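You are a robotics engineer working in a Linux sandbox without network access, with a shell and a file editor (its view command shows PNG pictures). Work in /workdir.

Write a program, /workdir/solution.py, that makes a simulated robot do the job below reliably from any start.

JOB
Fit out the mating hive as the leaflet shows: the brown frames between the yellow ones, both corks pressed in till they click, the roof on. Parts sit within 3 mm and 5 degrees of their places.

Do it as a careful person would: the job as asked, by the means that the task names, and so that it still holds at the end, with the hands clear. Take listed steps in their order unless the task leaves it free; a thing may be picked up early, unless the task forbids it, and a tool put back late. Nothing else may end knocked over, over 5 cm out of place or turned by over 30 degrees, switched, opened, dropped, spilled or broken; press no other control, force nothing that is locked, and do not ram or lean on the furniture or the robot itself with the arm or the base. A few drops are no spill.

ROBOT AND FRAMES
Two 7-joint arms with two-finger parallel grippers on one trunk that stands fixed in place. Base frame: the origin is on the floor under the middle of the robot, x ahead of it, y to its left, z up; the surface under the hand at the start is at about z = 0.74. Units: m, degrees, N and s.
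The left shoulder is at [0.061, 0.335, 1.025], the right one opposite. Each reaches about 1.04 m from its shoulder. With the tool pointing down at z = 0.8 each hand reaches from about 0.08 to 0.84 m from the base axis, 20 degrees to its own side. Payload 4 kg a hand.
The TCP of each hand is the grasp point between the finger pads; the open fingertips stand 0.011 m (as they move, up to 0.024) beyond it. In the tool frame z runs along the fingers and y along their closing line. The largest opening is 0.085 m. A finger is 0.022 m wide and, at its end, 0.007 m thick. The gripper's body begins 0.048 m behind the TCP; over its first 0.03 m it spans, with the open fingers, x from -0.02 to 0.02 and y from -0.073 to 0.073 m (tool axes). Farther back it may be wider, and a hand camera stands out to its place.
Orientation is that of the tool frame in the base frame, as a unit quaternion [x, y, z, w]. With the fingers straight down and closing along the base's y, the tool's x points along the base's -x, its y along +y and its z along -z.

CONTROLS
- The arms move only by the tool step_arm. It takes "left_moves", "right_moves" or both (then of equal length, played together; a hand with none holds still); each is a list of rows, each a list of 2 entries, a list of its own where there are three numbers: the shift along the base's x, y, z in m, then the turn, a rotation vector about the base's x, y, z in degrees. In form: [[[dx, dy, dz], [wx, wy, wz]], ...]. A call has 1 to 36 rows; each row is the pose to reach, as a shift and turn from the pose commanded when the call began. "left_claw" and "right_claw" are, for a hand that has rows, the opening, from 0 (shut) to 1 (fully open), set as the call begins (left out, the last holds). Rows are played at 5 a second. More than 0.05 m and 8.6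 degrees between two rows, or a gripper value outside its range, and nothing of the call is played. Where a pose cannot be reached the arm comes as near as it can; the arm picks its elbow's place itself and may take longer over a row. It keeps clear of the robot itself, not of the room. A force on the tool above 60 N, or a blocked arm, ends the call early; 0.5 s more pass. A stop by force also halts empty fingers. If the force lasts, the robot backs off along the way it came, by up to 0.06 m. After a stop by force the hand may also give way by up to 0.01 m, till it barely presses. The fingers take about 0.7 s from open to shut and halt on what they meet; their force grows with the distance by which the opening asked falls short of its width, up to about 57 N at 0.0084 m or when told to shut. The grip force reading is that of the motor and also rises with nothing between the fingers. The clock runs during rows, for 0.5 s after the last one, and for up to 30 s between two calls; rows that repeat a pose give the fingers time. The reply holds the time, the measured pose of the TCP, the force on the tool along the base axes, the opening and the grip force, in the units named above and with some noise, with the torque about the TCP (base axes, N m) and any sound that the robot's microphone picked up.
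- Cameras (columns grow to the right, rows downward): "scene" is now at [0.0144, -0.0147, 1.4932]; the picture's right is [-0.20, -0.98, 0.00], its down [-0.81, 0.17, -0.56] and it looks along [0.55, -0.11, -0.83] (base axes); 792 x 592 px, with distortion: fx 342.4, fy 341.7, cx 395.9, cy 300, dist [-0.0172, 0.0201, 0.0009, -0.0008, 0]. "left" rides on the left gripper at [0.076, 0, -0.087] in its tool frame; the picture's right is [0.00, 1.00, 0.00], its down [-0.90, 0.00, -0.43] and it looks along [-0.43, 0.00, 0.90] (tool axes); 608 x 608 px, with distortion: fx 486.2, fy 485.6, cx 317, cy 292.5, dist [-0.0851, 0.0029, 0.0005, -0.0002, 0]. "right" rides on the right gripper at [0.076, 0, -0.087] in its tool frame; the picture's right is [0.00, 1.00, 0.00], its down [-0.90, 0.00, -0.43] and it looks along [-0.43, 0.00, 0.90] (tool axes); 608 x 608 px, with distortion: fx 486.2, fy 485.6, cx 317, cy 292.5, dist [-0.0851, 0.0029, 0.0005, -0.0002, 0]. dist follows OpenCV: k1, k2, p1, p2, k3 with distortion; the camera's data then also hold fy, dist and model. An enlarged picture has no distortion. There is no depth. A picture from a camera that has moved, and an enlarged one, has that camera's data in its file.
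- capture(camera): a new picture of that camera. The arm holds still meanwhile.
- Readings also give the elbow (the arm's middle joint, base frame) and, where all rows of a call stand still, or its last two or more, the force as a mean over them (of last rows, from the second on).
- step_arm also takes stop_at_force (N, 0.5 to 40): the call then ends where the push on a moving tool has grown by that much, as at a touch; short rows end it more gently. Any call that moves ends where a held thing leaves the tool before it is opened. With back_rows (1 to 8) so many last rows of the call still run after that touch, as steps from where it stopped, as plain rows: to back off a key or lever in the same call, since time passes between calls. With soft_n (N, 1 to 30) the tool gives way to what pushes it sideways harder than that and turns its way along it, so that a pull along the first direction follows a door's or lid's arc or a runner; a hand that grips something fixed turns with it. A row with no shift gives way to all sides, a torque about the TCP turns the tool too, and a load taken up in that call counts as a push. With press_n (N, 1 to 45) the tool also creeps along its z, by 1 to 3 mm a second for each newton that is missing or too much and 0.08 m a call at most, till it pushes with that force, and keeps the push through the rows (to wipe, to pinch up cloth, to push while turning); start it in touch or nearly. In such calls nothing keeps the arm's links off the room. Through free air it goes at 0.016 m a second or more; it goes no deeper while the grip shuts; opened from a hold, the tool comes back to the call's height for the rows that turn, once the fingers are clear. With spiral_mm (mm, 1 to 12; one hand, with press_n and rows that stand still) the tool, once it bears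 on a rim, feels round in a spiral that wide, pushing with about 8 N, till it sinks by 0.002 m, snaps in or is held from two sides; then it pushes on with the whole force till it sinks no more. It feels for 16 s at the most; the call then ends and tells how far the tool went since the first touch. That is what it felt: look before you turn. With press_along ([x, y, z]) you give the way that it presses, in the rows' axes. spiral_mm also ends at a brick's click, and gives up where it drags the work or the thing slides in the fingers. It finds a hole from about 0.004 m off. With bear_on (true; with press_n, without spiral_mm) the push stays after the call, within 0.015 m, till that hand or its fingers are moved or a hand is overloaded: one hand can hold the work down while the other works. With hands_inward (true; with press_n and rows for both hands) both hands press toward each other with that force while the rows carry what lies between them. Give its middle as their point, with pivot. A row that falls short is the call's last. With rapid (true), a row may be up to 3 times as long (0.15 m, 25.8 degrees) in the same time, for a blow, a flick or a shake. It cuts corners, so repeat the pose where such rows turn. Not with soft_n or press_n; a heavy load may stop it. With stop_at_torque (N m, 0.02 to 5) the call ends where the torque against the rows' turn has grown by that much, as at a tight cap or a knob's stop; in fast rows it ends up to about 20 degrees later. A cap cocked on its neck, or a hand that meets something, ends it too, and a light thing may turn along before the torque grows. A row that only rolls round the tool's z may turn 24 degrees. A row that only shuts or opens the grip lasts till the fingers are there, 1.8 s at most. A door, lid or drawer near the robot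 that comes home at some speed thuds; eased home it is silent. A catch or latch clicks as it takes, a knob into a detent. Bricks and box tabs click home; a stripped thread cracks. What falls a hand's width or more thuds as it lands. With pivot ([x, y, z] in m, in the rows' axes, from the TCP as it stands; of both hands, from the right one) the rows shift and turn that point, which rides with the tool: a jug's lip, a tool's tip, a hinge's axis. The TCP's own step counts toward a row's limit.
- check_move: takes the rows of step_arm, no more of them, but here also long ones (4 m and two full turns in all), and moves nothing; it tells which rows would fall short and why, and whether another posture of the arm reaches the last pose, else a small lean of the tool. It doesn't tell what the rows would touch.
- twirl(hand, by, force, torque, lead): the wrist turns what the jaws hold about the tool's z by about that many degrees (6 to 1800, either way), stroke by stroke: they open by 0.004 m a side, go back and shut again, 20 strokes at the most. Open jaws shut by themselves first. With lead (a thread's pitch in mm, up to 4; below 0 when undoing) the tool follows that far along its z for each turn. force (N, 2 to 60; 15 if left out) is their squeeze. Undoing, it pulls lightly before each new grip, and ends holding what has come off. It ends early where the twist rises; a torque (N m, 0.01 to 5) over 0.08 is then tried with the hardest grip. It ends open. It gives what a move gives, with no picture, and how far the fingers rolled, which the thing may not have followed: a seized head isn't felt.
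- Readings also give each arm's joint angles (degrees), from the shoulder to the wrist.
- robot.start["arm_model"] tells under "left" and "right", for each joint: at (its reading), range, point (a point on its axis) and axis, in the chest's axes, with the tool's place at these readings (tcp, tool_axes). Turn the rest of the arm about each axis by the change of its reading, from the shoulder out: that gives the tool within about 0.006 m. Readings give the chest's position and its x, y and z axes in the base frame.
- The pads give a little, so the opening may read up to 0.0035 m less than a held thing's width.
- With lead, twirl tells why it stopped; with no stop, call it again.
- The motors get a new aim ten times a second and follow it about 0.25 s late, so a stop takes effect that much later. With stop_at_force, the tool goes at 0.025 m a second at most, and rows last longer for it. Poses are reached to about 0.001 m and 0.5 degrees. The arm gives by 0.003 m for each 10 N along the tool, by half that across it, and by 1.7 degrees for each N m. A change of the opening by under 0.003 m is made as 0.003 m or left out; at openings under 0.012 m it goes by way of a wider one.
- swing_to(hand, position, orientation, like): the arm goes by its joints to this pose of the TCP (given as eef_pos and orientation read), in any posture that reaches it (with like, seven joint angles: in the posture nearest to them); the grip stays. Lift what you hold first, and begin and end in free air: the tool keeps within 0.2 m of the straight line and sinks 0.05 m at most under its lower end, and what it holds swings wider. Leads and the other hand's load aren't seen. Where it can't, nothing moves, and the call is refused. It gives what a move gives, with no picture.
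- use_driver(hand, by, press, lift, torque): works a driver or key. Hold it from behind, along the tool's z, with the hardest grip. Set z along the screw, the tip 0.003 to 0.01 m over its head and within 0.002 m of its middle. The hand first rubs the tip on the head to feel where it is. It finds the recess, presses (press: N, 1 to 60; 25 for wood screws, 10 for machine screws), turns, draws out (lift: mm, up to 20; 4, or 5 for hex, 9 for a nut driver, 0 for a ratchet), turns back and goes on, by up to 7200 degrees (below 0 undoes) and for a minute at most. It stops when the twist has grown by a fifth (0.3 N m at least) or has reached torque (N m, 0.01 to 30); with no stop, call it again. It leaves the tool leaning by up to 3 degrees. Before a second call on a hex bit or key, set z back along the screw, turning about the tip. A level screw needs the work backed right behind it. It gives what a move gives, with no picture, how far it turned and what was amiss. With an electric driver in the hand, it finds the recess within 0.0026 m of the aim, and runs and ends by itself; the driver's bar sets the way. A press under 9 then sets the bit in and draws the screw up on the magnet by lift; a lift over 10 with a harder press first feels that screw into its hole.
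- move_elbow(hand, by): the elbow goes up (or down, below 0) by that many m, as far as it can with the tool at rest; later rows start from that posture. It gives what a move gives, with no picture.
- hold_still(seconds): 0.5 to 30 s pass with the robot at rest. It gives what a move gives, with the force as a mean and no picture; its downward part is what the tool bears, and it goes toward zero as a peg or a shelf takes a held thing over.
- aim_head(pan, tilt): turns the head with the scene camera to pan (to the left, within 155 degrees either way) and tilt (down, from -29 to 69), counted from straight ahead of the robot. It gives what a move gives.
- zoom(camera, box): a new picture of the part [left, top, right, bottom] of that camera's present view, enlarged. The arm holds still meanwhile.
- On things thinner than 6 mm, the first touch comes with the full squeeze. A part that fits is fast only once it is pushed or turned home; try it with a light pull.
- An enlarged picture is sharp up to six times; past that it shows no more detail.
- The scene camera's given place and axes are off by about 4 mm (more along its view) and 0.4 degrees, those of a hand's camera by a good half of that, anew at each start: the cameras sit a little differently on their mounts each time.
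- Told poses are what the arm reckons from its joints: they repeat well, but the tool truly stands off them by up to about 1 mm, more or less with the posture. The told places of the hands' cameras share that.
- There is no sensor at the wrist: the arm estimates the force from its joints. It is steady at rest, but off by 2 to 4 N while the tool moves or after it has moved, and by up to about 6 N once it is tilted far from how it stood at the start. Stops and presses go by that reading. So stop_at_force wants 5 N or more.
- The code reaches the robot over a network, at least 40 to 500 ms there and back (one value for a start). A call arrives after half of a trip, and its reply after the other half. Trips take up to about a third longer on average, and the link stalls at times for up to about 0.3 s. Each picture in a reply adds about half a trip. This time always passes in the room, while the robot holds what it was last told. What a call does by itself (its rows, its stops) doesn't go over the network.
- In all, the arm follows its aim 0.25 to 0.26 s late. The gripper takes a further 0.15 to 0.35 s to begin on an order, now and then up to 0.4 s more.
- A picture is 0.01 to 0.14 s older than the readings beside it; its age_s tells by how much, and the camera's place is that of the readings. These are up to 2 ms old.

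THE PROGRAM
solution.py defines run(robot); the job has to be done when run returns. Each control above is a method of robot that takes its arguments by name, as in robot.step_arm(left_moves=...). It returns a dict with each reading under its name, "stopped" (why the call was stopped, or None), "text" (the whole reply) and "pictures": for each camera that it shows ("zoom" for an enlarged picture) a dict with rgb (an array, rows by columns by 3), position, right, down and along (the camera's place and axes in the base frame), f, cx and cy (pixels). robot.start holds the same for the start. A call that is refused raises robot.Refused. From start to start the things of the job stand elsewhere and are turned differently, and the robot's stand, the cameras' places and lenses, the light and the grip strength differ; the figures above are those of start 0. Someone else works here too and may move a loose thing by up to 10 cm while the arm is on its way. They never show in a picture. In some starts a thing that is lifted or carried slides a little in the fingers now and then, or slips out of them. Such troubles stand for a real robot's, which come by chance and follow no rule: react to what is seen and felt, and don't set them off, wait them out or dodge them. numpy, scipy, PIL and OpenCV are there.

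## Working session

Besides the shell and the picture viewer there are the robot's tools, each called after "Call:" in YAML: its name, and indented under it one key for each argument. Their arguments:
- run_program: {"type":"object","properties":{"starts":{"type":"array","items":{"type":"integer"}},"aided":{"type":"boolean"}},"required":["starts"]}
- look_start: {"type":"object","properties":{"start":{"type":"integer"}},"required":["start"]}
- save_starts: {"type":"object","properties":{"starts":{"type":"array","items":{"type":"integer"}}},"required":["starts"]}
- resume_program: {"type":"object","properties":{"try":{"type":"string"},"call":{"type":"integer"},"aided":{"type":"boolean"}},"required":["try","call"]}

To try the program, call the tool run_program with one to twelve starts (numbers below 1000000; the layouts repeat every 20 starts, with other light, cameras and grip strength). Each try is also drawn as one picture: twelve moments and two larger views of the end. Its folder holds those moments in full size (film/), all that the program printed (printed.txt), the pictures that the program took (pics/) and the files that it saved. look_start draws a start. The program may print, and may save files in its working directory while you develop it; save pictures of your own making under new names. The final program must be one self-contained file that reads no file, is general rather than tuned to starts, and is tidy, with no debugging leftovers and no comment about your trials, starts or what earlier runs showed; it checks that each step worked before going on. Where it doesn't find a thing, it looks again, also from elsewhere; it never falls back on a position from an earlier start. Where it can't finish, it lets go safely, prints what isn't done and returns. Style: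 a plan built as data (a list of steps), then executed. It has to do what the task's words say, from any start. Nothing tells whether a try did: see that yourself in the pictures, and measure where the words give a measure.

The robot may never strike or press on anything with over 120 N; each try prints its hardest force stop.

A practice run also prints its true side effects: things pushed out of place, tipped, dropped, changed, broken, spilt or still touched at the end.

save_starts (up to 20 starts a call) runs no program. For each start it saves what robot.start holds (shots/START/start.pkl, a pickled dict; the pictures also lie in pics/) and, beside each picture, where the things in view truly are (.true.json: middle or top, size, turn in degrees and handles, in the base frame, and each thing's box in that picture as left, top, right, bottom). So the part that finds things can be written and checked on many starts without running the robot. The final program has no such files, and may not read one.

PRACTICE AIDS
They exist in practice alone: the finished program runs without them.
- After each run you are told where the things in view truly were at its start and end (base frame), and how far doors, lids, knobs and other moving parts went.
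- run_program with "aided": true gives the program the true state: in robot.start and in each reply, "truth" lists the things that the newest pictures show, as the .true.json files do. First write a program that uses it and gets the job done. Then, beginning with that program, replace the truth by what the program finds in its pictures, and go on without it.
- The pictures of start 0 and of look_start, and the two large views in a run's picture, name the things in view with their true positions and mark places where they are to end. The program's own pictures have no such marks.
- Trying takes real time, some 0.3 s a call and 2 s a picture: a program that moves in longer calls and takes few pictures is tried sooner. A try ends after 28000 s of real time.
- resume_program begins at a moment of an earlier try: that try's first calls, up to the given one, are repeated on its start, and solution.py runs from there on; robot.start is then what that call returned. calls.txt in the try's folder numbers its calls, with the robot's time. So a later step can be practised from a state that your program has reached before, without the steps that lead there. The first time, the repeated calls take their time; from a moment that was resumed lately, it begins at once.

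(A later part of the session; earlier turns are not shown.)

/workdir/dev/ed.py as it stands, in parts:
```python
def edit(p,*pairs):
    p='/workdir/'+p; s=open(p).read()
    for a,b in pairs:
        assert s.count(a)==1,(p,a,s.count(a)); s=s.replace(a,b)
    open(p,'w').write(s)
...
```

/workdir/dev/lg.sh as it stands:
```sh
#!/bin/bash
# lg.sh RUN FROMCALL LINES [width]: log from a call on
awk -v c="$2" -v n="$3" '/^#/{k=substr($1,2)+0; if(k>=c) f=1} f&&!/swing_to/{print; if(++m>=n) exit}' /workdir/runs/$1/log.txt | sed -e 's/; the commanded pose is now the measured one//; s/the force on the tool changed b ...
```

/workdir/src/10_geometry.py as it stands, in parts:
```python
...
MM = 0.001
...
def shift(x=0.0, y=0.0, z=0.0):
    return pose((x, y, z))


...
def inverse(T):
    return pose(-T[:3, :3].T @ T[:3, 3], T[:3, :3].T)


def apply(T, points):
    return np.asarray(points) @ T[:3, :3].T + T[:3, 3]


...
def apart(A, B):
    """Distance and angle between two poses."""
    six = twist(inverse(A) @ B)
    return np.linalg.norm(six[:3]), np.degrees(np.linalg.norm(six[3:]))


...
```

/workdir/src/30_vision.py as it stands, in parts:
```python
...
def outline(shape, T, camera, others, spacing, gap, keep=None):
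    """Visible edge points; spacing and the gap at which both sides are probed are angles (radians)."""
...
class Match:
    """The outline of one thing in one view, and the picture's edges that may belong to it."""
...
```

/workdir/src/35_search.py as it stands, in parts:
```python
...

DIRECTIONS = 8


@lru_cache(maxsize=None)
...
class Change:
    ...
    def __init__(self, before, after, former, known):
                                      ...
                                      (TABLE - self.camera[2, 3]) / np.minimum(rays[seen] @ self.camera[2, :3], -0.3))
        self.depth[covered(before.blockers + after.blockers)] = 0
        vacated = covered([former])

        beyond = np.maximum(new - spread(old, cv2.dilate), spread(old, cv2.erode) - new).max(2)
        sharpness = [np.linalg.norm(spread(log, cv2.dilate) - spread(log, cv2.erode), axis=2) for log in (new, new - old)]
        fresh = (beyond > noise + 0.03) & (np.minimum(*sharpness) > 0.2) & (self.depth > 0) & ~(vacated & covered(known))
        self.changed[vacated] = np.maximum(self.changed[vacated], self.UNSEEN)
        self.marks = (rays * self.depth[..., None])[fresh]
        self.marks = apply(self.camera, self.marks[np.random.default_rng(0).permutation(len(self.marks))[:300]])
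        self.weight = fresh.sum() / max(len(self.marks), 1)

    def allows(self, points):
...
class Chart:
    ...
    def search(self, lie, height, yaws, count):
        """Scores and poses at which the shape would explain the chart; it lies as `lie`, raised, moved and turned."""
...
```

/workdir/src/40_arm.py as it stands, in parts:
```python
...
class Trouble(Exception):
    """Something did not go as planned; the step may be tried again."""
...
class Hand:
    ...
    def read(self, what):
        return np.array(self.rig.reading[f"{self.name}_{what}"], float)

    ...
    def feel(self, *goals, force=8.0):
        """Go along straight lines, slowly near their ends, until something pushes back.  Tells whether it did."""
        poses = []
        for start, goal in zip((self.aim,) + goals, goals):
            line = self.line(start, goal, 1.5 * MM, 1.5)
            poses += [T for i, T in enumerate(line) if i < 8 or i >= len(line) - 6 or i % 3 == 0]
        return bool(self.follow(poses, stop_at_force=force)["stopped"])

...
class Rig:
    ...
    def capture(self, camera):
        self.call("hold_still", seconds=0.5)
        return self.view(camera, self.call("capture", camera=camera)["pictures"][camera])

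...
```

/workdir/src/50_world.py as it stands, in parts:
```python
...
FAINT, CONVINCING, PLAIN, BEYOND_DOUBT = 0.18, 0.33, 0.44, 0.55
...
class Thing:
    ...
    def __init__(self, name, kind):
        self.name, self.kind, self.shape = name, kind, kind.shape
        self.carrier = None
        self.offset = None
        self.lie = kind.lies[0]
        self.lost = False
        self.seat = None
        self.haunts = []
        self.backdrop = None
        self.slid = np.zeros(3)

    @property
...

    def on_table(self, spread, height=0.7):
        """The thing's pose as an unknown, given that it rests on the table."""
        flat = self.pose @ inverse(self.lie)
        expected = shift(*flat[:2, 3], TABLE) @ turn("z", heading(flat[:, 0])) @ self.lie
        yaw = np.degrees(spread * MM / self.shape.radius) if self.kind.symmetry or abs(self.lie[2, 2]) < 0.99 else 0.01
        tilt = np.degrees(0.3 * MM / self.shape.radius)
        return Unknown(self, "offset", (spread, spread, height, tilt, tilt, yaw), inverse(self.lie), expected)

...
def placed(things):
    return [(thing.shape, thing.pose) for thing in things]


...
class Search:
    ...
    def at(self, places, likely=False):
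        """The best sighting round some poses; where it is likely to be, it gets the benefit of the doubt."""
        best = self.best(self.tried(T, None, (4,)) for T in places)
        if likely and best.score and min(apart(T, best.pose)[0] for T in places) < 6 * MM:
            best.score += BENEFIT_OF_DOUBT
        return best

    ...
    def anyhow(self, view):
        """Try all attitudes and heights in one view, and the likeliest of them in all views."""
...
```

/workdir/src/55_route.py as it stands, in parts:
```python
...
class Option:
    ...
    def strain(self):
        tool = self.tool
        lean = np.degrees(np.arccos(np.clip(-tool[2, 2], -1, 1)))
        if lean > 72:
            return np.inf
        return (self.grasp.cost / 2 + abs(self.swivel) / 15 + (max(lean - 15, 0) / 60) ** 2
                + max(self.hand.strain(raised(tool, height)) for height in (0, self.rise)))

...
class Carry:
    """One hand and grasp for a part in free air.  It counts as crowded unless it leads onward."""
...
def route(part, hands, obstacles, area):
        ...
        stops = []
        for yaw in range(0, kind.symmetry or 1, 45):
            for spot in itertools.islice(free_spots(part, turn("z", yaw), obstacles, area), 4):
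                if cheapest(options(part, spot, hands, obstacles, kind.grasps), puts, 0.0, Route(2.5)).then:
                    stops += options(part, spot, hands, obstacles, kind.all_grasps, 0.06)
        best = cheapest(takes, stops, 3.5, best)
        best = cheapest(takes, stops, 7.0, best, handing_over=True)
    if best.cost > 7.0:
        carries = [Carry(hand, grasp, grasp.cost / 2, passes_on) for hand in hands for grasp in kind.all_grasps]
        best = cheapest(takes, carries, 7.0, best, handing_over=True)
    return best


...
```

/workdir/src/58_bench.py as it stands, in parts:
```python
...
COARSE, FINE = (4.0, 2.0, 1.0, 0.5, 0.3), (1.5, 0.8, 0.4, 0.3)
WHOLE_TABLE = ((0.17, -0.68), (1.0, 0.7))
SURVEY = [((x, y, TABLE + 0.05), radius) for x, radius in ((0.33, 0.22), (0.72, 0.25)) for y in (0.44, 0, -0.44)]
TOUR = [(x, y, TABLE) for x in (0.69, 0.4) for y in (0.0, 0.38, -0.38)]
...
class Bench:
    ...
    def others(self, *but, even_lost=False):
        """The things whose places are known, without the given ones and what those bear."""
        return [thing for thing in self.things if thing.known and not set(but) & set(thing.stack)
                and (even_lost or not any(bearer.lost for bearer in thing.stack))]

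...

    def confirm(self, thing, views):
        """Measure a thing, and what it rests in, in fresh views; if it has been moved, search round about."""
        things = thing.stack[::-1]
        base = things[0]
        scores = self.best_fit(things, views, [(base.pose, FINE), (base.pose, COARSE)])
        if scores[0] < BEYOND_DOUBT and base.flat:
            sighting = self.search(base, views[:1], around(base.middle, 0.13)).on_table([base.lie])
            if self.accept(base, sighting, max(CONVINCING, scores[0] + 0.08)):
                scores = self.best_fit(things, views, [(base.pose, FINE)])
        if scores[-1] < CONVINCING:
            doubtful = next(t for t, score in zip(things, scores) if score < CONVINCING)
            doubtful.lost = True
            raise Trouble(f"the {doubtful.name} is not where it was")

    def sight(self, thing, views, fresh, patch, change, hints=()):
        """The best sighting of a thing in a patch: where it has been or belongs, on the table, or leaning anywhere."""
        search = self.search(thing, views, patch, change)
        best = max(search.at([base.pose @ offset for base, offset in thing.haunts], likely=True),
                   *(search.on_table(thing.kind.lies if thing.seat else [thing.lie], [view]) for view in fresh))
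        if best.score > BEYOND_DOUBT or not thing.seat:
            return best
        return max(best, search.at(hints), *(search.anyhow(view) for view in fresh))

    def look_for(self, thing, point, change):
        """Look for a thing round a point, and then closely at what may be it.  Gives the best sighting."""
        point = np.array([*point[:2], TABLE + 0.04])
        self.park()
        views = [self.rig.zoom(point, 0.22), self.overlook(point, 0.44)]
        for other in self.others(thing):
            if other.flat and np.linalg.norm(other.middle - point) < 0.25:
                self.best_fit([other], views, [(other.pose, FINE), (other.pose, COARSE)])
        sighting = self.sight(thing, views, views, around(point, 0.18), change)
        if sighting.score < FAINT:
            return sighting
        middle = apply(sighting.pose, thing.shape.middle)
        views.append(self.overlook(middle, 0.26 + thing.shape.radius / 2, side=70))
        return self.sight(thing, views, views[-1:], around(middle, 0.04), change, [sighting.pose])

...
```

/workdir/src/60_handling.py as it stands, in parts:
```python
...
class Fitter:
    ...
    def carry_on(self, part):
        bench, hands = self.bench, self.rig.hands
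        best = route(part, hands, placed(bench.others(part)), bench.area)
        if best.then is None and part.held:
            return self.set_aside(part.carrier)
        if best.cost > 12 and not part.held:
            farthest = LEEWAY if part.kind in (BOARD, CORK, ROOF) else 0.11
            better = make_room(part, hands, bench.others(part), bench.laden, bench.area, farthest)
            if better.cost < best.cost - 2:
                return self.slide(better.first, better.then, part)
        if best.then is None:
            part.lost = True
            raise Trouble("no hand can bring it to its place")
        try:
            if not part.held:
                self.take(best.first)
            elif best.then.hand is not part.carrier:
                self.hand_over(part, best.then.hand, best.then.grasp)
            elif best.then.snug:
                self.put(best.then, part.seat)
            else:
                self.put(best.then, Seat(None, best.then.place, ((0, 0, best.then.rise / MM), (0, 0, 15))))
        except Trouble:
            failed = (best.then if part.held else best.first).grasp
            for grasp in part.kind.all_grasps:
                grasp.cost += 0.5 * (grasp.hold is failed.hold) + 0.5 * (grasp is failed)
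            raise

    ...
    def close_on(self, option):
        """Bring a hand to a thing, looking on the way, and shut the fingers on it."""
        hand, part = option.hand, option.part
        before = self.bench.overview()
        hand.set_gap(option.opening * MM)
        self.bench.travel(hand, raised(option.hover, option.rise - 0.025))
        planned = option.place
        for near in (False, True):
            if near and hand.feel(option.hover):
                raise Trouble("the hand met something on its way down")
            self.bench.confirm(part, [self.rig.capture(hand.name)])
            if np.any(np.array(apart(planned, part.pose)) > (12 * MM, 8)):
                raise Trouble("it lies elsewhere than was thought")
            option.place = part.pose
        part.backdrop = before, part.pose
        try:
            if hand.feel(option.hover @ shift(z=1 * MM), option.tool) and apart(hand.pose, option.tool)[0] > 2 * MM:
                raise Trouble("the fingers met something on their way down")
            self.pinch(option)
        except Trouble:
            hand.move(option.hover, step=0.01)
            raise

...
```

```bash
cd /workdir && dev/lg.sh 019_start3 108 48 200
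```

```text
   change 1802 marks (295,-19,741) (-8,587,740) (109,421,740)
#112 t263 R n17 d(42.9,568.4,-13.0)  at(323,19,1107) err(0.0,0.4,0.5) 0.3deg F(1,-1,0) gap17.6 j(-74,-22,-99,86,-27,79,28)
#113 t265 R n1 d(0.0,0.0,0.0) claw=1.0 at(323,19,1107) err(0.0,0.2,0.1) 0.3deg F(1,0,-1) gap85.3
   fit44 tol1.5 hive 0.69 mv0.5/0.1 e(0.0,-0.1,0.1)/-0.0
   fit45 tol1.5 gate rest 0.55 mv0.5/0.1 e(-0.9,-0.6,-0.1)/0.3
   fit46 tol4 gate rest 0.55 mv0.5/0.1 e(-0.9,-0.6,-0.1)/0.3
   fit47 tol1.5 first cork 0.41 mv3.4/0.0 e(-1.0,0.1,0.0)
   fit48 tol4 first cork 0.41 mv3.4/0.0 e(-1.0,0.1,0.0)
   fit49 tol1.5 second cork 0.59 mv0.1/0.1 e(0.1,-1.7,-0.0)
   search50 on_table queen grid 0.62 (299,-19,743) yaw -77 up(-1.00,-0.00,0.02) e(-0.1,-2.8,-10.5)/0.1 2.5s
   search50 on_table queen grid 0.63 (299,-19,743) yaw -77 up(-1.00,-0.00,0.02) e(-0.1,-2.8,-10.6)/-0.0 2.4s
#116 t275 R n11 d(-31.4,-25.6,-172.5)  at(292,-8,934) err(0.3,-0.4,-0.5) 0.4deg F(0,0,0) gap85.3 j(-99,-25,-127,108,-37,62,112)
   search51 on_table queen grid 0.56 (298,-19,744) yaw -78 up(-1.00,-0.00,0.02) e(-0.6,-2.8,-10.2)/-1.0 3.5s
===== queen grid cpu 46
  > take queen grid left cost 6.6 (0, -35, 104) tilt 11 strain 2.5 crowd 0.7 drop 0 swivel 0
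#119 t286 R n20 d(-11.5,-542.8,185.5)  at(280,-550,1121) err(-0.1,-0.1,0.7) 0.0deg F(0,0,1) gap85.3 j(-121,14,-92,92,14,89,9)
#123 t294 L n1 d(0.0,0.0,0.0) claw=0.25 at(280,550,1120) err(0.0,0.1,0.0) 0.0deg F(-1,1,0) gap20.9
#124 t299 L n19 d(65.6,-617.1,-202.5)  at(346,-67,917) err(-0.3,-0.0,-0.5) 0.2deg F(-2,2,0) gap20.9 j(43,41,-26,77,19,77,-84)
   fit52 tol1.5 queen grid 0.49 mv2.0/1.5 e(-1.8,-1.3,-11.1)/3.0
   fit53 tol4 queen grid 0.49 mv3.5/2.2 e(-2.4,0.1,-11.2)/0.6
   search54 on_table queen grid 0.45 (296,-15,743) yaw -81 up(-1.00,-0.00,0.02) e(-3.4,0.9,-10.9)/-4.4 0.4s
#127 t309 L n36 d(-3.6,1.1,-123.7) force=8.0 at(342,-66,793) err(-0.3,0.1,-0.2) 0.2deg F(0,0,1) gap20.9 j(44,50,-23,85,24,61,-86)
#128 t310 L n1 d(0.0,-0.0,-1.5) force=8.0 at(342,-66,793) err(-0.4,0.3,0.6) 0.1deg F(0,0,1) gap20.9
   fit55 tol1.5 queen grid 0.00 mv0.3/0.1 e(-2.4,0.1,-10.9)/-1.8
   fit56 tol4 queen grid 0.00 mv0.3/0.1 e(-2.4,0.1,-10.9)/-1.8
PRINT queen grid: the queen grid is not where it was
#131 t315 L n9 d(0.0,0.0,124.1)  at(342,-66,917) err(0.2,-0.1,0.6) 0.1deg F(-0,-0,-1) gap20.9 j(42,40,-26,78,20,77,-82)
===== queen grid cpu 48
#132 t319 L n19 d(-62.1,616.1,203.7)  at(279,551,1120) err(-0.6,0.8,0.0) 0.2deg F(-1,0,0) gap20.9 j(-22,-1,23,94,0,87,25)
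   change 1822 marks (294,-22,741) (-8,578,740) (129,426,740)
#137 t329 R n17 d(42.8,564.6,-13.6)  at(322,15,1106) err(-0.4,-0.1,-0.8) 0.4deg F(1,0,1) gap85.3 j(-73,-23,-97,87,-28,79,29)
   fit58 tol1.5 hive 0.70 mv0.2/0.0 e(-0.1,-0.2,0.1)/-0.0
   fit59 tol1.5 gate rest 0.55 mv0.2/0.0 e(-0.9,-0.4,-0.1)/0.3
   fit60 tol1.5 first cork 0.42 mv0.1/0.0 e(-1.1,-0.1,0.0)
   fit61 tol4 first cork 0.42 mv0.1/0.0 e(-1.1,-0.0,0.0)
   fit62 tol1.5 second cork 0.60 mv0.2/0.0 e(0.1,-1.9,0.0)
   search63 on_table queen grid 0.64 (299,-19,744) yaw -76 up(-1.00,0.00,0.02) e(0.4,-2.9,-10.3)/1.5 2.5s
   search63 on_table queen grid 0.63 (299,-19,744) yaw -77 up(-1.00,-0.00,0.02) e(-0.1,-3.0,-10.5)/0.2 2.4s
#140 t339 R n11 d(-30.6,-22.2,-171.9)  at(292,-8,934) err(0.5,-0.5,-0.4) 0.2deg F(-0,2,0) gap85.3 j(-100,-25,-127,108,-37,62,112)
   search64 on_table queen grid 0.48 (302,-18,743) yaw -75 up(-1.00,0.00,0.02) e(2.9,-2.1,-10.6)/1.6 3.4s
   search64 at queen grid 0.81 (299,-18,754) yaw -72 up(-0.97,0.02,0.23) e(-0.3,-1.7,-0.0)/5.0 0.1s
   search64 anyhow queen grid 0.81 (299,-18,754) yaw 108 up(0.97,-0.02,0.23) e(-0.3,-1.7,-0.0)/5.0 30.8s
===== queen grid cpu 89
  > take queen grid right cost 6.4 (0, -35, 104) tilt 1 strain 3.1 crowd 0.0 drop 0 swivel 0
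#143 t376 R n20 d(-12.0,-542.7,185.2)  at(280,-550,1120) err(-0.1,-0.4,0.1) 0.3deg F(2,0,-0) gap85.3 j(-122,14,-92,92,14,88,9)
#147 t384 R n1 d(0.0,0.0,0.0) claw=0.25 at(280,-550,1120) err(0.1,0.1,0.0) 0.0deg F(0,1,1) gap20.9
#148 t391 R n29 d(62.6,495.3,-179.3)  at(342,-54,940) err(-0.5,0.6,-0.7) 0.5deg F(1,-0,-1) gap20.9 j(8,28,-53,104,26,61,123)
   fit65 tol1.5 queen grid 0.72 mv0.3/0.9 e(-0.4,-1.4,0.1)/2.4
```

```bash
cd /workdir && cat > /tmp/e.py <<'EOF'
exec(open('dev/ed.py').read())
edit('src/35_search.py',
("""        self.marks = (rays * self.depth[..., None])[fresh]
        self.marks = apply(self.camera, self.marks[np.random.default_rng(0).permutation(len(self.marks))[:300]])
        self.weight = fresh.sum() / max(len(self.marks), 1)
""","""        marks = apply(self.camera, (rays * self.depth[..., None])[fresh])
        marks = marks[np.all((marks[:, :2] > WHOLE_TABLE[0]) & (marks[:, :2] < WHOLE_TABLE[1]), axis=1)]
        self.marks = np.random.default_rng(0).permutation(marks)[:300]
        self.weight = len(marks) / max(len(self.marks), 1)
"""),
("DIRECTIONS = 8\n", "DIRECTIONS = 8\nWHOLE_TABLE = ((0.17, -0.68), (1.0, 0.7))\n"))
edit('src/58_bench.py',
("WHOLE_TABLE = ((0.17, -0.68), (1.0, 0.7))\n", ""),
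("""        if best.score > BEYOND_DOUBT or not thing.seat:
            return best
        return max(best, search.at(hints), *(search.anyhow(view) for view in fresh))
""","""        if not thing.seat:
            return best
        best = max(best, search.at([T for T in (best.pose, hint) if T is not None]))
        if best.score > BEYOND_DOUBT + 0.15 * (hint is not None):
            return best
        return max(best, *(search.anyhow(view) for view in fresh))
"""),
("patch, change, hints=()):", "patch, change, hint=None):"),
("change, [sighting.pose])", "change, sighting.pose)"),
("""    def confirm(self, thing, views):
""", """    def shows(self, view, thing):
        \"\"\"Whether a view would show a fair bit of a thing's outline.\"\"\"
        return Match(thing, view, placed(self.others(thing)), 1 * MM).count > 30

    def confirm(self, thing, views):
"""))
edit('src/50_world.py',
("        self.backdrop = None\n", "        self.backdrop = None\n        self.failures = Counter()\n"))
edit('src/55_route.py',
("""        return (self.grasp.cost / 2 + abs(self.swivel) / 15 + (max(lean - 15, 0) / 60) ** 2
""", """        return (self.part.cost_of(self.grasp) + abs(self.swivel) / 15 + (max(lean - 15, 0) / 60) ** 2
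"""),
("Carry(hand, grasp, grasp.cost / 2, passes_on)", "Carry(hand, grasp, part.cost_of(grasp), passes_on)"))
edit('src/50_world.py',
("""    def on_table(self, spread, height=0.7):
""", """    def cost_of(self, grasp):
        \"\"\"What speaks against a grasp: its own cost, and that it or its like has failed on this thing.\"\"\"
        return grasp.cost / 2 + (self.failures[grasp] + self.failures[grasp.hold] ** 2) / 4

    def on_table(self, spread, height=0.7):
"""))
edit('src/60_handling.py',
("""            for grasp in part.kind.all_grasps:
                grasp.cost += 0.5 * (grasp.hold is failed.hold) + 0.5 * (grasp is failed)
""", """            part.failures.update([failed, failed.hold])
"""),
("""            self.bench.confirm(part, [self.rig.capture(hand.name)])
            if np.any(np.array(apart(planned, part.pose)) > (12 * MM, 8)):
                raise Trouble("it lies elsewhere than was thought")
""", """            view = self.rig.capture(hand.name)
            if self.bench.shows(view, part):
                self.bench.confirm(part, [view])
            if np.any(np.array(apart(planned, part.pose)) > (12 * MM, 8)):
                part.lost = part.carrier is None and not part.flat
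                raise Trouble("it lies elsewhere than was thought")
"""),
("""            if hand.feel(option.hover @ shift(z=1 * MM), option.tool) and apart(hand.pose, option.tool)[0] > 2 * MM:
                raise Trouble("the fingers met something on their way down")
""", """            beyond = 6 * MM if 0 < option.grasp.hold.squeeze < np.inf else 0.0
            hand.feel(option.hover @ shift(z=1 * MM), option.tool @ shift(z=beyond))
            if (inverse(hand.pose) @ option.tool)[2, 3] > 2 * MM:
                raise Trouble("the fingers met something on their way down")
"""))
EOF
python3 /tmp/e.py && ./build.sh && dev/lg.sh 019_start6 100 60 190
```

```text
2521 solution.py
#100 t224 L n11 d(0.0,0.0,137.9)  at(562,112,1008) err(-0.4,0.3,0.7) 0.4deg F(1,2,0) gap8.0 j(21,43,-5,51,2,96,2)
===== queen grid cpu 35
  > put queen grid left cost 0.3 (0, 0, 104) tilt 10 strain 0.3 crowd 0.0 drop 0 swivel 0
#101 t226 L n6 d(23.1,-7.5,-102.0)  at(586,104,906) err(0.9,-0.5,-0.2) 0.1deg F(-0,2,-1) gap8.0 j(6,56,-13,51,-12,90,16)
#102 t228 L n1 d(0.0,0.0,0.0) claw=0.27 at(585,104,905) err(-0.2,-0.1,-0.2) 0.1deg F(-0,3,-1) gap22.8
#103 t229 L n1 d(0.0,0.0,0.0) claw=0.27 at(585,104,905) err(-0.2,-0.1,-0.2) 0.1deg F(-0,3,-1) gap22.8
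#104 t230 L n4 d(0.0,0.0,0.0)  at(585,104,906) err(-0.2,-0.0,-0.1) 0.1deg F(-0,3,-1) gap22.8
#105 t232 L n1 d(0.0,0.0,0.0) claw=0.0 at(585,104,906) err(-0.1,-0.0,-0.0) 0.1deg F(-0,3,-1) gap0.0
PRINT queen grid: DEV DROP
#106 t232 L n1 d(0.0,0.0,10.2)  at(584,104,916) err(-0.6,-0.0,0.2) 0.1deg F(-0,3,0) gap0.0
===== queen grid cpu 36
#107 t236 L n17 d(-304.9,445.5,204.2)  at(280,550,1120) err(0.0,-0.1,0.0) 0.1deg F(2,0,1) gap0.0 j(-32,-1,13,94,0,87,25)
   change 1378 marks (557,72,746) (-2,550,740) (552,-158,819)
#112 t245 L n17 d(318.2,-499.3,-13.1)  at(598,50,1106) err(0.2,-0.6,-0.4) 0.4deg F(-0,1,0) gap0.0 j(19,34,-19,51,12,84,-6)
#113 t247 L n1 d(0.0,0.0,0.0) claw=1.0 at(598,50,1107) err(0.1,-0.0,-0.2) 0.2deg F(-0,1,0) gap85.1
   fit49 tol1.5 hive 0.68 mv0.5/0.1 e(0.7,0.1,0.1)/0.1
   fit50 tol1.5 frame holder 0.46 mv0.1/0.0 e(0.2,-0.5,0.2)/0.1
   fit51 tol4 frame holder 0.46 mv0.1/0.0 e(0.2,-0.5,0.2)/0.1
   fit52 tol1.5 feeder 0.46 mv0.8/0.0 e(-0.0,0.6,-0.0)/0.1
   fit53 tol4 feeder 0.46 mv0.8/0.0 e(-0.0,0.6,-0.0)/0.1
   fit54 tol1.5 gate rest 0.61 mv0.5/0.1 e(-0.0,0.1,-0.1)/0.1
   search55 at queen grid 0.22 (555,112,810) yaw -113 up(-0.07,0.08,0.99) e(2.0,51.0,43.6)/1.5 0.1s
   search55 on_table queen grid 0.52 (561,63,743) yaw 66 up(-1.00,0.00,0.02) e(7.6,2.3,-22.8)/0.1 2.9s
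   search55 on_table queen grid 0.57 (554,66,744) yaw 67 up(-1.00,0.00,0.02) e(1.5,5.0,-22.5)/1.3 2.8s
#116 t257 L n11 d(-33.5,24.8,-172.2)  at(564,76,934) err(-0.3,0.2,-0.6) 0.3deg F(2,-2,0) gap85.1 j(33,37,1,76,13,64,-80)
   search56 at queen grid 0.14 (561,110,792) yaw -115 up(-0.00,-0.06,1.00) e(8.3,49.3,26.1)/-1.3 0.2s
   search56 on_table queen grid 0.42 (550,70,743) yaw -21 up(-1.00,-0.00,0.02) e(-2.6,8.9,-22.6)/-87.2 3.7s
   search56 at queen grid 0.52 (555,66,746) yaw 50 up(-1.00,-0.02,0.06) e(1.7,4.9,-19.5)/-15.9 0.1s
   search56 anyhow queen grid 0.73 (553,61,766) yaw -113 up(0.89,-0.01,0.45) e(0.4,-0.1,0.2)/0.6 30.8s
===== queen grid cpu 78
  > take queen grid right cost 6.4 (0, -35, 104) tilt 15 strain 2.5 crowd 0.6 drop 0 swivel 0
#119 t293 L n17 d(-284.7,474.7,185.4)  at(280,550,1120) err(-0.3,0.4,0.4) 0.4deg F(1,0,-1) gap85.1 j(-18,-1,28,94,0,87,25)
#123 t298 R n1 d(0.0,0.0,0.0) claw=0.25 at(280,-550,1120) err(0.2,0.2,-0.1) 0.2deg F(-1,0,-1) gap20.7
#124 t303 R n20 d(255.1,653.7,-158.8)  at(535,104,962) err(0.4,0.5,0.5) 0.4deg F(-1,-1,0) gap20.7 j(24,44,-33,65,19,63,-77)
   fit57 tol1.5 queen grid 0.71 mv0.4/0.4 e(0.7,-0.2,0.3)/-0.2
#127 t312 R n36 d(-0.1,-0.0,-124.2) force=8.0 at(535,104,837) err(0.7,-0.3,0.0) 0.5deg F(-1,0,0) gap20.7 j(24,51,-29,76,23,45,-80)
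#128 t313 R n1 d(-0.1,0.1,-1.5) force=8.0 at(535,103,836) err(0.5,-0.5,-0.1) 0.5deg F(-1,0,0) gap20.7
   fit58 tol1.5 queen grid 0.76 mv0.5/1.3 e(0.8,-0.7,0.1)/2.4
#131 t318 R n17 d(3.2,4.6,-23.4) force=8.0 at(538,108,812) err(0.0,-0.0,-0.0) 0.2deg F(-0,-0,0) gap20.7
#132 t320 R n1 d(0.0,0.0,0.0) claw=0.11 at(538,109,812) err(0.4,0.2,0.4) 0.2deg F(-2,0,1) gap9.7
#133 t321 R n1 d(0.0,0.0,0.0) claw=0.25 at(538,108,812) err(0.2,0.0,0.1) 0.2deg F(-3,-0,-0) gap21.7
#134 t322 R n3 d(-2.3,-6.1,24.1)  at(536,102,837) err(0.3,-0.3,0.3) 0.2deg F(-2,-1,0) gap21.7
PRINT queen grid: the fingers did not close on it
#135 t324 R n6 d(0.0,0.0,81.2)  at(536,102,918) err(0.0,-0.1,0.0) 0.2deg F(-0,-1,0) gap21.7
===== queen grid cpu 79
  > take queen grid right cost 6.7 (0, -35, 104) tilt 15 strain 3.0 crowd 0.4 drop 0 swivel 0
#136 t329 R n21 d(-255.7,-652.3,202.4)  at(279,-550,1120) err(-0.8,-0.4,-0.3) 0.2deg F(-1,-1,-1) gap21.7 j(-56,-0,-10,93,-0,87,26)
#140 t333 R n1 d(0.0,0.0,0.0) claw=0.25 at(280,-550,1120) err(0.0,0.0,-0.1) 0.0deg F(-1,-1,-0) gap21.7
#141 t338 R n20 d(256.1,652.3,-156.7)  at(536,102,963) err(0.5,0.1,-0.0) 0.4deg F(-1,-1,0) gap21.7 j(23,45,-34,64,18,64,-76)
   fit59 tol1.5 queen grid 0.72 mv0.5/2.0 e(1.0,-0.6,0.5)/-0.4
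#144 t347 R n36 d(-1.2,2.0,-124.9) force=8.0 at(535,104,838) err(0.9,0.0,0.3) 0.4deg F(-2,0,0) gap21.7 j(25,51,-29,75,23,46,-79)
#145 t348 R n2 d(-0.2,0.0,-3.0) force=8.0 at(535,105,835) err(0.2,0.2,-0.0) 0.2deg F(-2,-0,-0) gap21.7
   fit60 tol1.5 queen grid 0.75 mv0.3/1.2 e(0.8,-0.7,0.3)/2.3
#148 t354 R n16 d(3.0,4.6,-23.5) force=8.0 at(538,109,812) err(0.0,-0.4,0.7) 0.2deg F(-1,0,0) gap21.7
#149 t355 R n1 d(0.0,0.0,0.0) claw=0.11 at(538,109,812) err(0.0,-0.2,0.8) 0.1deg F(-1,0,1) gap9.1
#150 t356 R n1 d(0.0,0.0,0.0) claw=0.25 at(537,109,811) err(-0.3,-0.1,-0.8) 0.1deg F(-2,-0,1) gap21.3
#151 t357 R n3 d(-2.2,-5.6,24.1)  at(535,103,836) err(-0.0,-0.2,0.3) 0.2deg F(-1,-0,-0) gap21.3
PRINT queen grid: the fingers did not close on it
#152 t359 R n6 d(0.0,0.0,81.4)  at(535,104,918) err(0.1,0.3,0.8) 0.2deg F(-1,-1,-0) gap21.3
===== queen grid cpu 80
```

Call:
run_program:
  starts: [114,119,109,115,116,117,118,113]
  aided: true

```text
start 114: the program ran to its end; ended at 1211 s after 528 calls; force stops 0; side effects: none; picture: runs/020_start114/film.png
truly, at the start (base frame, m): mating hive middle [0.613, -0.093, 0.802], turned -93.0 degrees; foundation frame middle [0.64, 0.215, 0.811], turned -90.0 degrees; comb frame middle [0.64, 0.315, 0.811], turned -90.0 degrees; comb frame middle [0.64, 0.265, 0.811], turned -90.0 degrees; foundation frame middle [0.64, 0.165, 0.811], turned -90.0 degrees; queen grid middle [0.64, 0.124, 0.807], turned -90.0 degrees; syrup feeder middle [0.482, 0.366, 0.79], turned -14.0 degrees; feeder float middle [0.404, 0.29, 0.791], turned -177.0 degrees; entrance gate middle [0.773, 0.137, 0.745], turned -131.0 degrees; crown board middle [0.724, -0.466, 0.752], turned 101.0 degrees; hive roof middle [0.465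, -0.364, 0.781], turned -89.0 degrees; feed hole cork middle [0.399, -0.057, 0.751], turned -82.0 degrees; feed hole cork middle [0.479, -0.112, 0.751], turned 113.0 degrees; frame holder middle [0.64, 0.225, 0.802], turned -90.0 degrees; gate rest middle [0.46, 0.115, 0.753], turned -90.0 degrees
truly, at the end (base frame, m): mating hive middle [0.614, -0.092, 0.802], turned -93.0 degrees; foundation frame middle [0.635, -0.009, 0.811], turned -93.0 degrees; comb frame middle [0.63, -0.08, 0.811], turned -93.0 degrees; comb frame middle [0.632, -0.044, 0.811], turned -93.0 degrees; foundation frame middle [0.627, -0.117, 0.811], turned -94.0 degrees; queen grid middle [0.626, -0.139, 0.807], turned -93.0 degrees; syrup feeder middle [0.625, -0.171, 0.802], turned -93.0 degrees; feeder float middle [0.625, -0.171, 0.807], turned -94.0 degrees; entrance gate middle [0.547, -0.058, 0.783], turned -93.0 degrees; crown board middle [0.63, -0.093, 0.876], turned -94.0 degrees; hive roof middle [0.63, -0.093, 0.895], turned -93.0 degrees; feed hole cork middle [0.636, -0.014, 0.876], turned 164.0 degrees; feed hole cork middle [0.625, -0.172, 0.876], turned -113.0 degrees
[180] feeder: the right hand was stopped on its way up ( slip
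[528] The hive is fitted out.

start 119: the program ran to its end; ended at 1181 s after 534 calls; force stops 0; side effects: none; picture: runs/020_start119/film.png
truly, at the start (base frame, m): mating hive middle [0.616, 0.09, 0.802], turned -89.0 degrees; foundation frame middle [0.677, 0.353, 0.811], turned -65.0 degrees; comb frame middle [0.636, 0.444, 0.811], turned -65.0 degrees; comb frame middle [0.657, 0.398, 0.811], turned -65.0 degrees; foundation frame middle [0.698, 0.307, 0.811], turned -65.0 degrees; queen grid middle [0.716, 0.27, 0.807], turned -65.0 degrees; syrup feeder middle [0.464, 0.404, 0.79], turned 154.0 degrees; feeder float middle [0.733, 0.585, 0.791], turned 75.0 degrees; crown board middle [0.725, -0.21, 0.752], turned -90.0 degrees; hive roof middle [0.53, -0.233, 0.781], turned -85.0 degrees; feed hole cork middle [0.463, 0.163, 0.751], turned 57.0 degrees; feed hole cork middle [0.484, 0.054, 0.751], turned -105.0 degrees; gate rest middle [0.51, 0.265, 0.753], turned -90.0 degrees; frame holder middle [0.673, 0.362, 0.802], turned -65.0 degrees
truly, at the end (base frame, m): mating hive middle [0.583, 0.101, 0.802], turned -89.0 degrees; syrup feeder middle [0.601, 0.024, 0.802], turned -89.0 degrees; entrance gate middle [0.515, 0.13, 0.783], turned -89.0 degrees; crown board middle [0.6, 0.101, 0.876], turned -90.0 degrees; hive roof middle [0.6, 0.101, 0.895], turned -89.0 degrees; feed hole cork middle [0.6, 0.022, 0.876], turned 148.0 degrees; feed hole cork middle [0.599, 0.18, 0.876], turned 125.0 degrees
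[308] second yellow frame: the left hand was stopped on its way up slip
[490] roof: the right hand was stopped on its way up ( slip
[534] The hive is fitted out.

start 109: the program ran to its end; ended at 1115 s after 598 calls; force stops 0; side effects: none; picture: runs/020_start109/film.png
truly, at the start (base frame, m): mating hive middle [0.538, -0.049, 0.802], turned -87.0 degrees; foundation frame middle [0.516, 0.211, 0.811], turned -86.0 degrees; comb frame middle [0.509, 0.311, 0.811], turned -86.0 degrees; comb frame middle [0.512, 0.261, 0.811], turned -86.0 degrees; foundation frame middle [0.519, 0.161, 0.811], turned -86.0 degrees; queen grid middle [0.522, 0.12, 0.807], turned -86.0 degrees; syrup feeder middle [0.346, 0.23, 0.79], turned -32.0 degrees; feeder float middle [0.26, 0.262, 0.791], turned 180.0 degrees; entrance gate middle [0.272, 0.118, 0.745], turned 38.0 degrees; crown board middle [0.606, -0.402, 0.752], turned -105.0 degrees; hive roof middle [0.353, -0.343, 0.781], turned -89.0 degrees; feed hole cork middle [0.395, -0.012, 0.751], turned -85.0 degrees; feed hole cork middle [0.41, -0.111, 0.751], turned -173.0 degrees; frame holder middle [0.515, 0.221, 0.802], turned -86.0 degrees; gate rest middle [0.36, 0.115, 0.753], turned -90.0 degrees
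truly, at the end (base frame, m): mating hive middle [0.539, -0.049, 0.802], turned -87.0 degrees; entrance gate middle [0.469, -0.023, 0.783], turned -87.0 degrees; crown board middle [0.556, -0.049, 0.876], turned 93.0 degrees; hive roof middle [0.555, -0.048, 0.895], turned -88.0 degrees; feed hole cork middle [0.56, -0.128, 0.876], turned -9.0 degrees; feed hole cork middle [0.552, 0.03, 0.876], turned 1.0 degrees
[598] The hive is fitted out.

start 115: the program ran to its end; ended at 1403 s after 882 calls; force stops 0; side effects: none; picture: runs/020_start115/film.png
truly, at the start (base frame, m): mating hive middle [0.489, -0.063, 0.802], turned -96.0 degrees; foundation frame middle [0.571, 0.195, 0.811], turned -82.0 degrees; comb frame middle [0.556, 0.294, 0.811], turned -82.0 degrees; comb frame middle [0.563, 0.245, 0.811], turned -82.0 degrees; foundation frame middle [0.578, 0.146, 0.811], turned -82.0 degrees; queen grid middle [0.584, 0.105, 0.807], turned -82.0 degrees; syrup feeder middle [0.344, 0.237, 0.79], turned -25.0 degrees; feeder float middle [0.519, 0.409, 0.791], turned -111.0 degrees; entrance gate middle [0.302, 0.399, 0.745], turned -69.0 degrees; crown board middle [0.583, -0.384, 0.752], turned -82.0 degrees; hive roof middle [0.309, -0.397, 0.781], turned -86.0 degrees; feed hole cork middle [0.262, -0.073, 0.751], turned 121.0 degrees; feed hole cork middle [0.328, -0.041, 0.751], turned -85.0 degrees; frame holder middle [0.569, 0.205, 0.802], turned -82.0 degrees; gate rest middle [0.31, 0.115, 0.753], turned -90.0 degrees
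truly, at the end (base frame, m): mating hive middle [0.492, -0.067, 0.802], turned -95.0 degrees; foundation frame middle [0.516, 0.015, 0.811], turned -95.0 degrees; entrance gate middle [0.427, -0.032, 0.783], turned -95.0 degrees; crown board middle [0.508, -0.07, 0.876], turned -96.0 degrees; hive roof middle [0.309, -0.397, 0.781], turned -86.0 degrees; feed hole cork middle [0.501, -0.148, 0.877], turned -172.0 degrees; feed hole cork middle [0.328, -0.041, 0.751], turned -85.0 degrees
[882] Not done: first cork, second cork, roof

start 116: the program ran to its end; ended at 1065 s after 290 calls; force stops 0; side effects: none; picture: runs/020_start116/film.png
truly, at the start (base frame, m): mating hive middle [0.557, -0.129, 0.802], turned -91.0 degrees; foundation frame middle [0.679, 0.114, 0.811], turned -90.0 degrees; comb frame middle [0.679, 0.214, 0.811], turned -90.0 degrees; comb frame middle [0.679, 0.164, 0.811], turned -90.0 degrees; foundation frame middle [0.679, 0.064, 0.811], turned -90.0 degrees; queen grid middle [0.679, 0.022, 0.807], turned -90.0 degrees; syrup feeder middle [0.444, 0.165, 0.79], turned 90.0 degrees; feeder float middle [0.429, 0.321, 0.791], turned -71.0 degrees; entrance gate middle [0.549, 0.063, 0.745], turned 175.0 degrees; crown board middle [0.7, -0.478, 0.752], turned -6.0 degrees; hive roof middle [0.42, -0.452, 0.781], turned -99.0 degrees; feed hole cork middle [0.392, -0.034, 0.751], turned -28.0 degrees; feed hole cork middle [0.423, -0.135, 0.751], turned -31.0 degrees; gate rest middle [0.41, 0.065, 0.753], turned -90.0 degrees; frame holder middle [0.679, 0.124, 0.802], turned -90.0 degrees
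truly, at the end (base frame, m): mating hive middle [0.557, -0.129, 0.802], turned -91.0 degrees; foundation frame middle [0.679, 0.114, 0.811], turned -90.0 degrees; comb frame middle [0.679, 0.214, 0.811], turned -90.0 degrees; comb frame middle [0.679, 0.164, 0.811], turned -90.0 degrees; foundation frame middle [0.679, 0.064, 0.811], turned -90.0 degrees; queen grid middle [0.573, -0.176, 0.807], turned -91.0 degrees; syrup feeder middle [0.402, 0.146, 0.775], turned 105.0 degrees; feeder float middle [0.429, 0.321, 0.791], turned -71.0 degrees; entrance gate middle [0.49, -0.098, 0.783], turned -91.0 degrees; crown board middle [0.7, -0.478, 0.752], turned -6.0 degrees; hive roof middle [0.42, -0.452, 0.781], turned -99.0 degrees; feed hole cork middle [0.392, -0.034, 0.751], turned -28.0 degrees; feed hole cork middle [0.423, -0.135, 0.751], turned -31.0 degrees
[55] entrance gate: the fingers did not close on it 
[64] entrance gate: the entrance gate is not where it was 
[166] feeder: the right hand did not get where it should ( slip
[178] feeder: no hand can bring it to its place 
[189] feeder: no hand can bring it to its place 
[200] feeder: no hand can bring it to its place 
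[211] feeder: no hand can bring it to its place 
[222] feeder: no hand can bring it to its place 
[233] feeder: no hand can bring it to its place 
[244] feeder: no hand can bring it to its place 
[255] feeder: no hand can bring it to its place 
[266] feeder: no hand can bring it to its place 
[277] feeder: no hand can bring it to its place 
[288] feeder: no hand can bring it to its place 
[290] Not done: feeder, float, first brown frame, second brown fra

start 117: the program ran to its end; ended at 1319 s after 551 calls; force stops 0; side effects: none; picture: runs/020_start117/film.png
truly, at the start (base frame, m): mating hive middle [0.466, -0.098, 0.802], turned -92.0 degrees; foundation frame middle [0.538, 0.164, 0.811], turned -86.0 degrees; comb frame middle [0.532, 0.264, 0.811], turned -86.0 degrees; comb frame middle [0.535, 0.214, 0.811], turned -86.0 degrees; foundation frame middle [0.541, 0.114, 0.811], turned -86.0 degrees; queen grid middle [0.544, 0.073, 0.807], turned -86.0 degrees; syrup feeder middle [0.344, 0.282, 0.79], turned 43.0 degrees; feeder float middle [0.238, 0.053, 0.791], turned 113.0 degrees; entrance gate middle [0.224, -0.024, 0.745], turned 76.0 degrees; crown board middle [0.561, -0.418, 0.752], turned -62.0 degrees; hive roof middle [0.329, -0.441, 0.781], turned -92.0 degrees; feed hole cork middle [0.327, -0.107, 0.751], turned 70.0 degrees; feed hole cork middle [0.352, -0.255, 0.751], turned -13.0 degrees; frame holder middle [0.538, 0.174, 0.802], turned -86.0 degrees; gate rest middle [0.31, 0.065, 0.753], turned -90.0 degrees
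truly, at the end (base frame, m): mating hive middle [0.467, -0.098, 0.802], turned -92.0 degrees; entrance gate middle [0.4, -0.065, 0.783], turned -92.0 degrees; crown board middle [0.485, -0.098, 0.876], turned -92.0 degrees; hive roof middle [0.483, -0.099, 0.895], turned 88.0 degrees; feed hole cork middle [0.487, -0.019, 0.876], turned -2.0 degrees; feed hole cork middle [0.483, -0.177, 0.876], turned 55.0 degrees
[126] feeder: the feeder is not where it was 
[153] feeder: the left hand did not get where it should ( slip
[503] roof: the right hand was stopped on its way up ( slip
[551] The hive is fitted out.

start 118: the program ran to its end; ended at 1476 s after 939 calls; force stops 0; side effects: none; picture: runs/020_start118/film.png
truly, at the start (base frame, m): mating hive middle [0.607, 0.082, 0.802], turned -102.0 degrees; foundation frame middle [0.709, 0.376, 0.811], turned -85.0 degrees; comb frame middle [0.7, 0.475, 0.811], turned -85.0 degrees; comb frame middle [0.704, 0.425, 0.811], turned -85.0 degrees; foundation frame middle [0.714, 0.326, 0.811], turned -85.0 degrees; queen grid middle [0.718, 0.285, 0.807], turned -85.0 degrees; syrup feeder middle [0.475, 0.437, 0.79], turned 104.0 degrees; feeder float middle [0.478, 0.347, 0.791], turned -166.0 degrees; entrance gate middle [0.419, 0.179, 0.745], turned 61.0 degrees; crown board middle [0.701, -0.211, 0.752], turned -65.0 degrees; hive roof middle [0.459, -0.211, 0.781], turned -86.0 degrees; feed hole cork middle [0.428, 0.09, 0.751], turned 41.0 degrees; feed hole cork middle [0.381, -0.035, 0.751], turned -71.0 degrees
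truly, at the end (base frame, m): mating hive middle [0.61, 0.084, 0.802], turned -101.0 degrees; entrance gate middle [0.549, 0.126, 0.783], turned -101.0 degrees; crown board middle [0.628, 0.081, 0.876], turned 79.0 degrees; hive roof middle [0.459, -0.211, 0.781], turned -86.0 degrees; feed hole cork middle [0.613, 0.004, 0.877], turned -84.0 degrees; feed hole cork middle [0.643, 0.159, 0.876], turned -92.0 degrees
[169] float: the float is not where it was 
[939] Not done: second cork, roof

start 113: the program ran to its end; ended at 1089 s after 507 calls; force stops 0; side effects: none; picture: runs/020_start113/film.png
truly, at the start (base frame, m): mating hive middle [0.556, -0.057, 0.802], turned 97.0 degrees; foundation frame middle [0.512, 0.201, 0.811], turned -97.0 degrees; comb frame middle [0.523, 0.3, 0.811], turned -97.0 degrees; comb frame middle [0.518, 0.25, 0.811], turned -97.0 degrees; foundation frame middle [0.506, 0.151, 0.811], turned -97.0 degrees; queen grid middle [0.501, 0.11, 0.807], turned -97.0 degrees; syrup feeder middle [0.346, 0.326, 0.79], turned 51.0 degrees; feeder float middle [0.682, 0.142, 0.791], turned 57.0 degrees; entrance gate middle [0.329, -0.01, 0.745], turned -137.0 degrees; crown board middle [0.612, -0.347, 0.752], turned -72.0 degrees; hive roof middle [0.373, -0.365, 0.781], turned -97.0 degrees; feed hole cork middle [0.4, -0.166, 0.751], turned -79.0 degrees; feed hole cork middle [0.294, -0.166, 0.751], turned 33.0 degrees; frame holder middle [0.513, 0.211, 0.802], turned -97.0 degrees; gate rest middle [0.36, 0.115, 0.753], turned -90.0 degrees
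truly, at the end (base frame, m): mating hive middle [0.555, -0.057, 0.802], turned 97.0 degrees; crown board middle [0.54, -0.059, 0.876], turned 97.0 degrees; hive roof middle [0.539, -0.059, 0.895], turned -83.0 degrees; feed hole cork middle [0.531, 0.019, 0.876], turned 10.0 degrees
[183] first brown frame: the left hand was stopped on its way up ( slip
[297] second yellow frame: the left hand was stopped on its way up slip
[507] The hive is fitted out.
```

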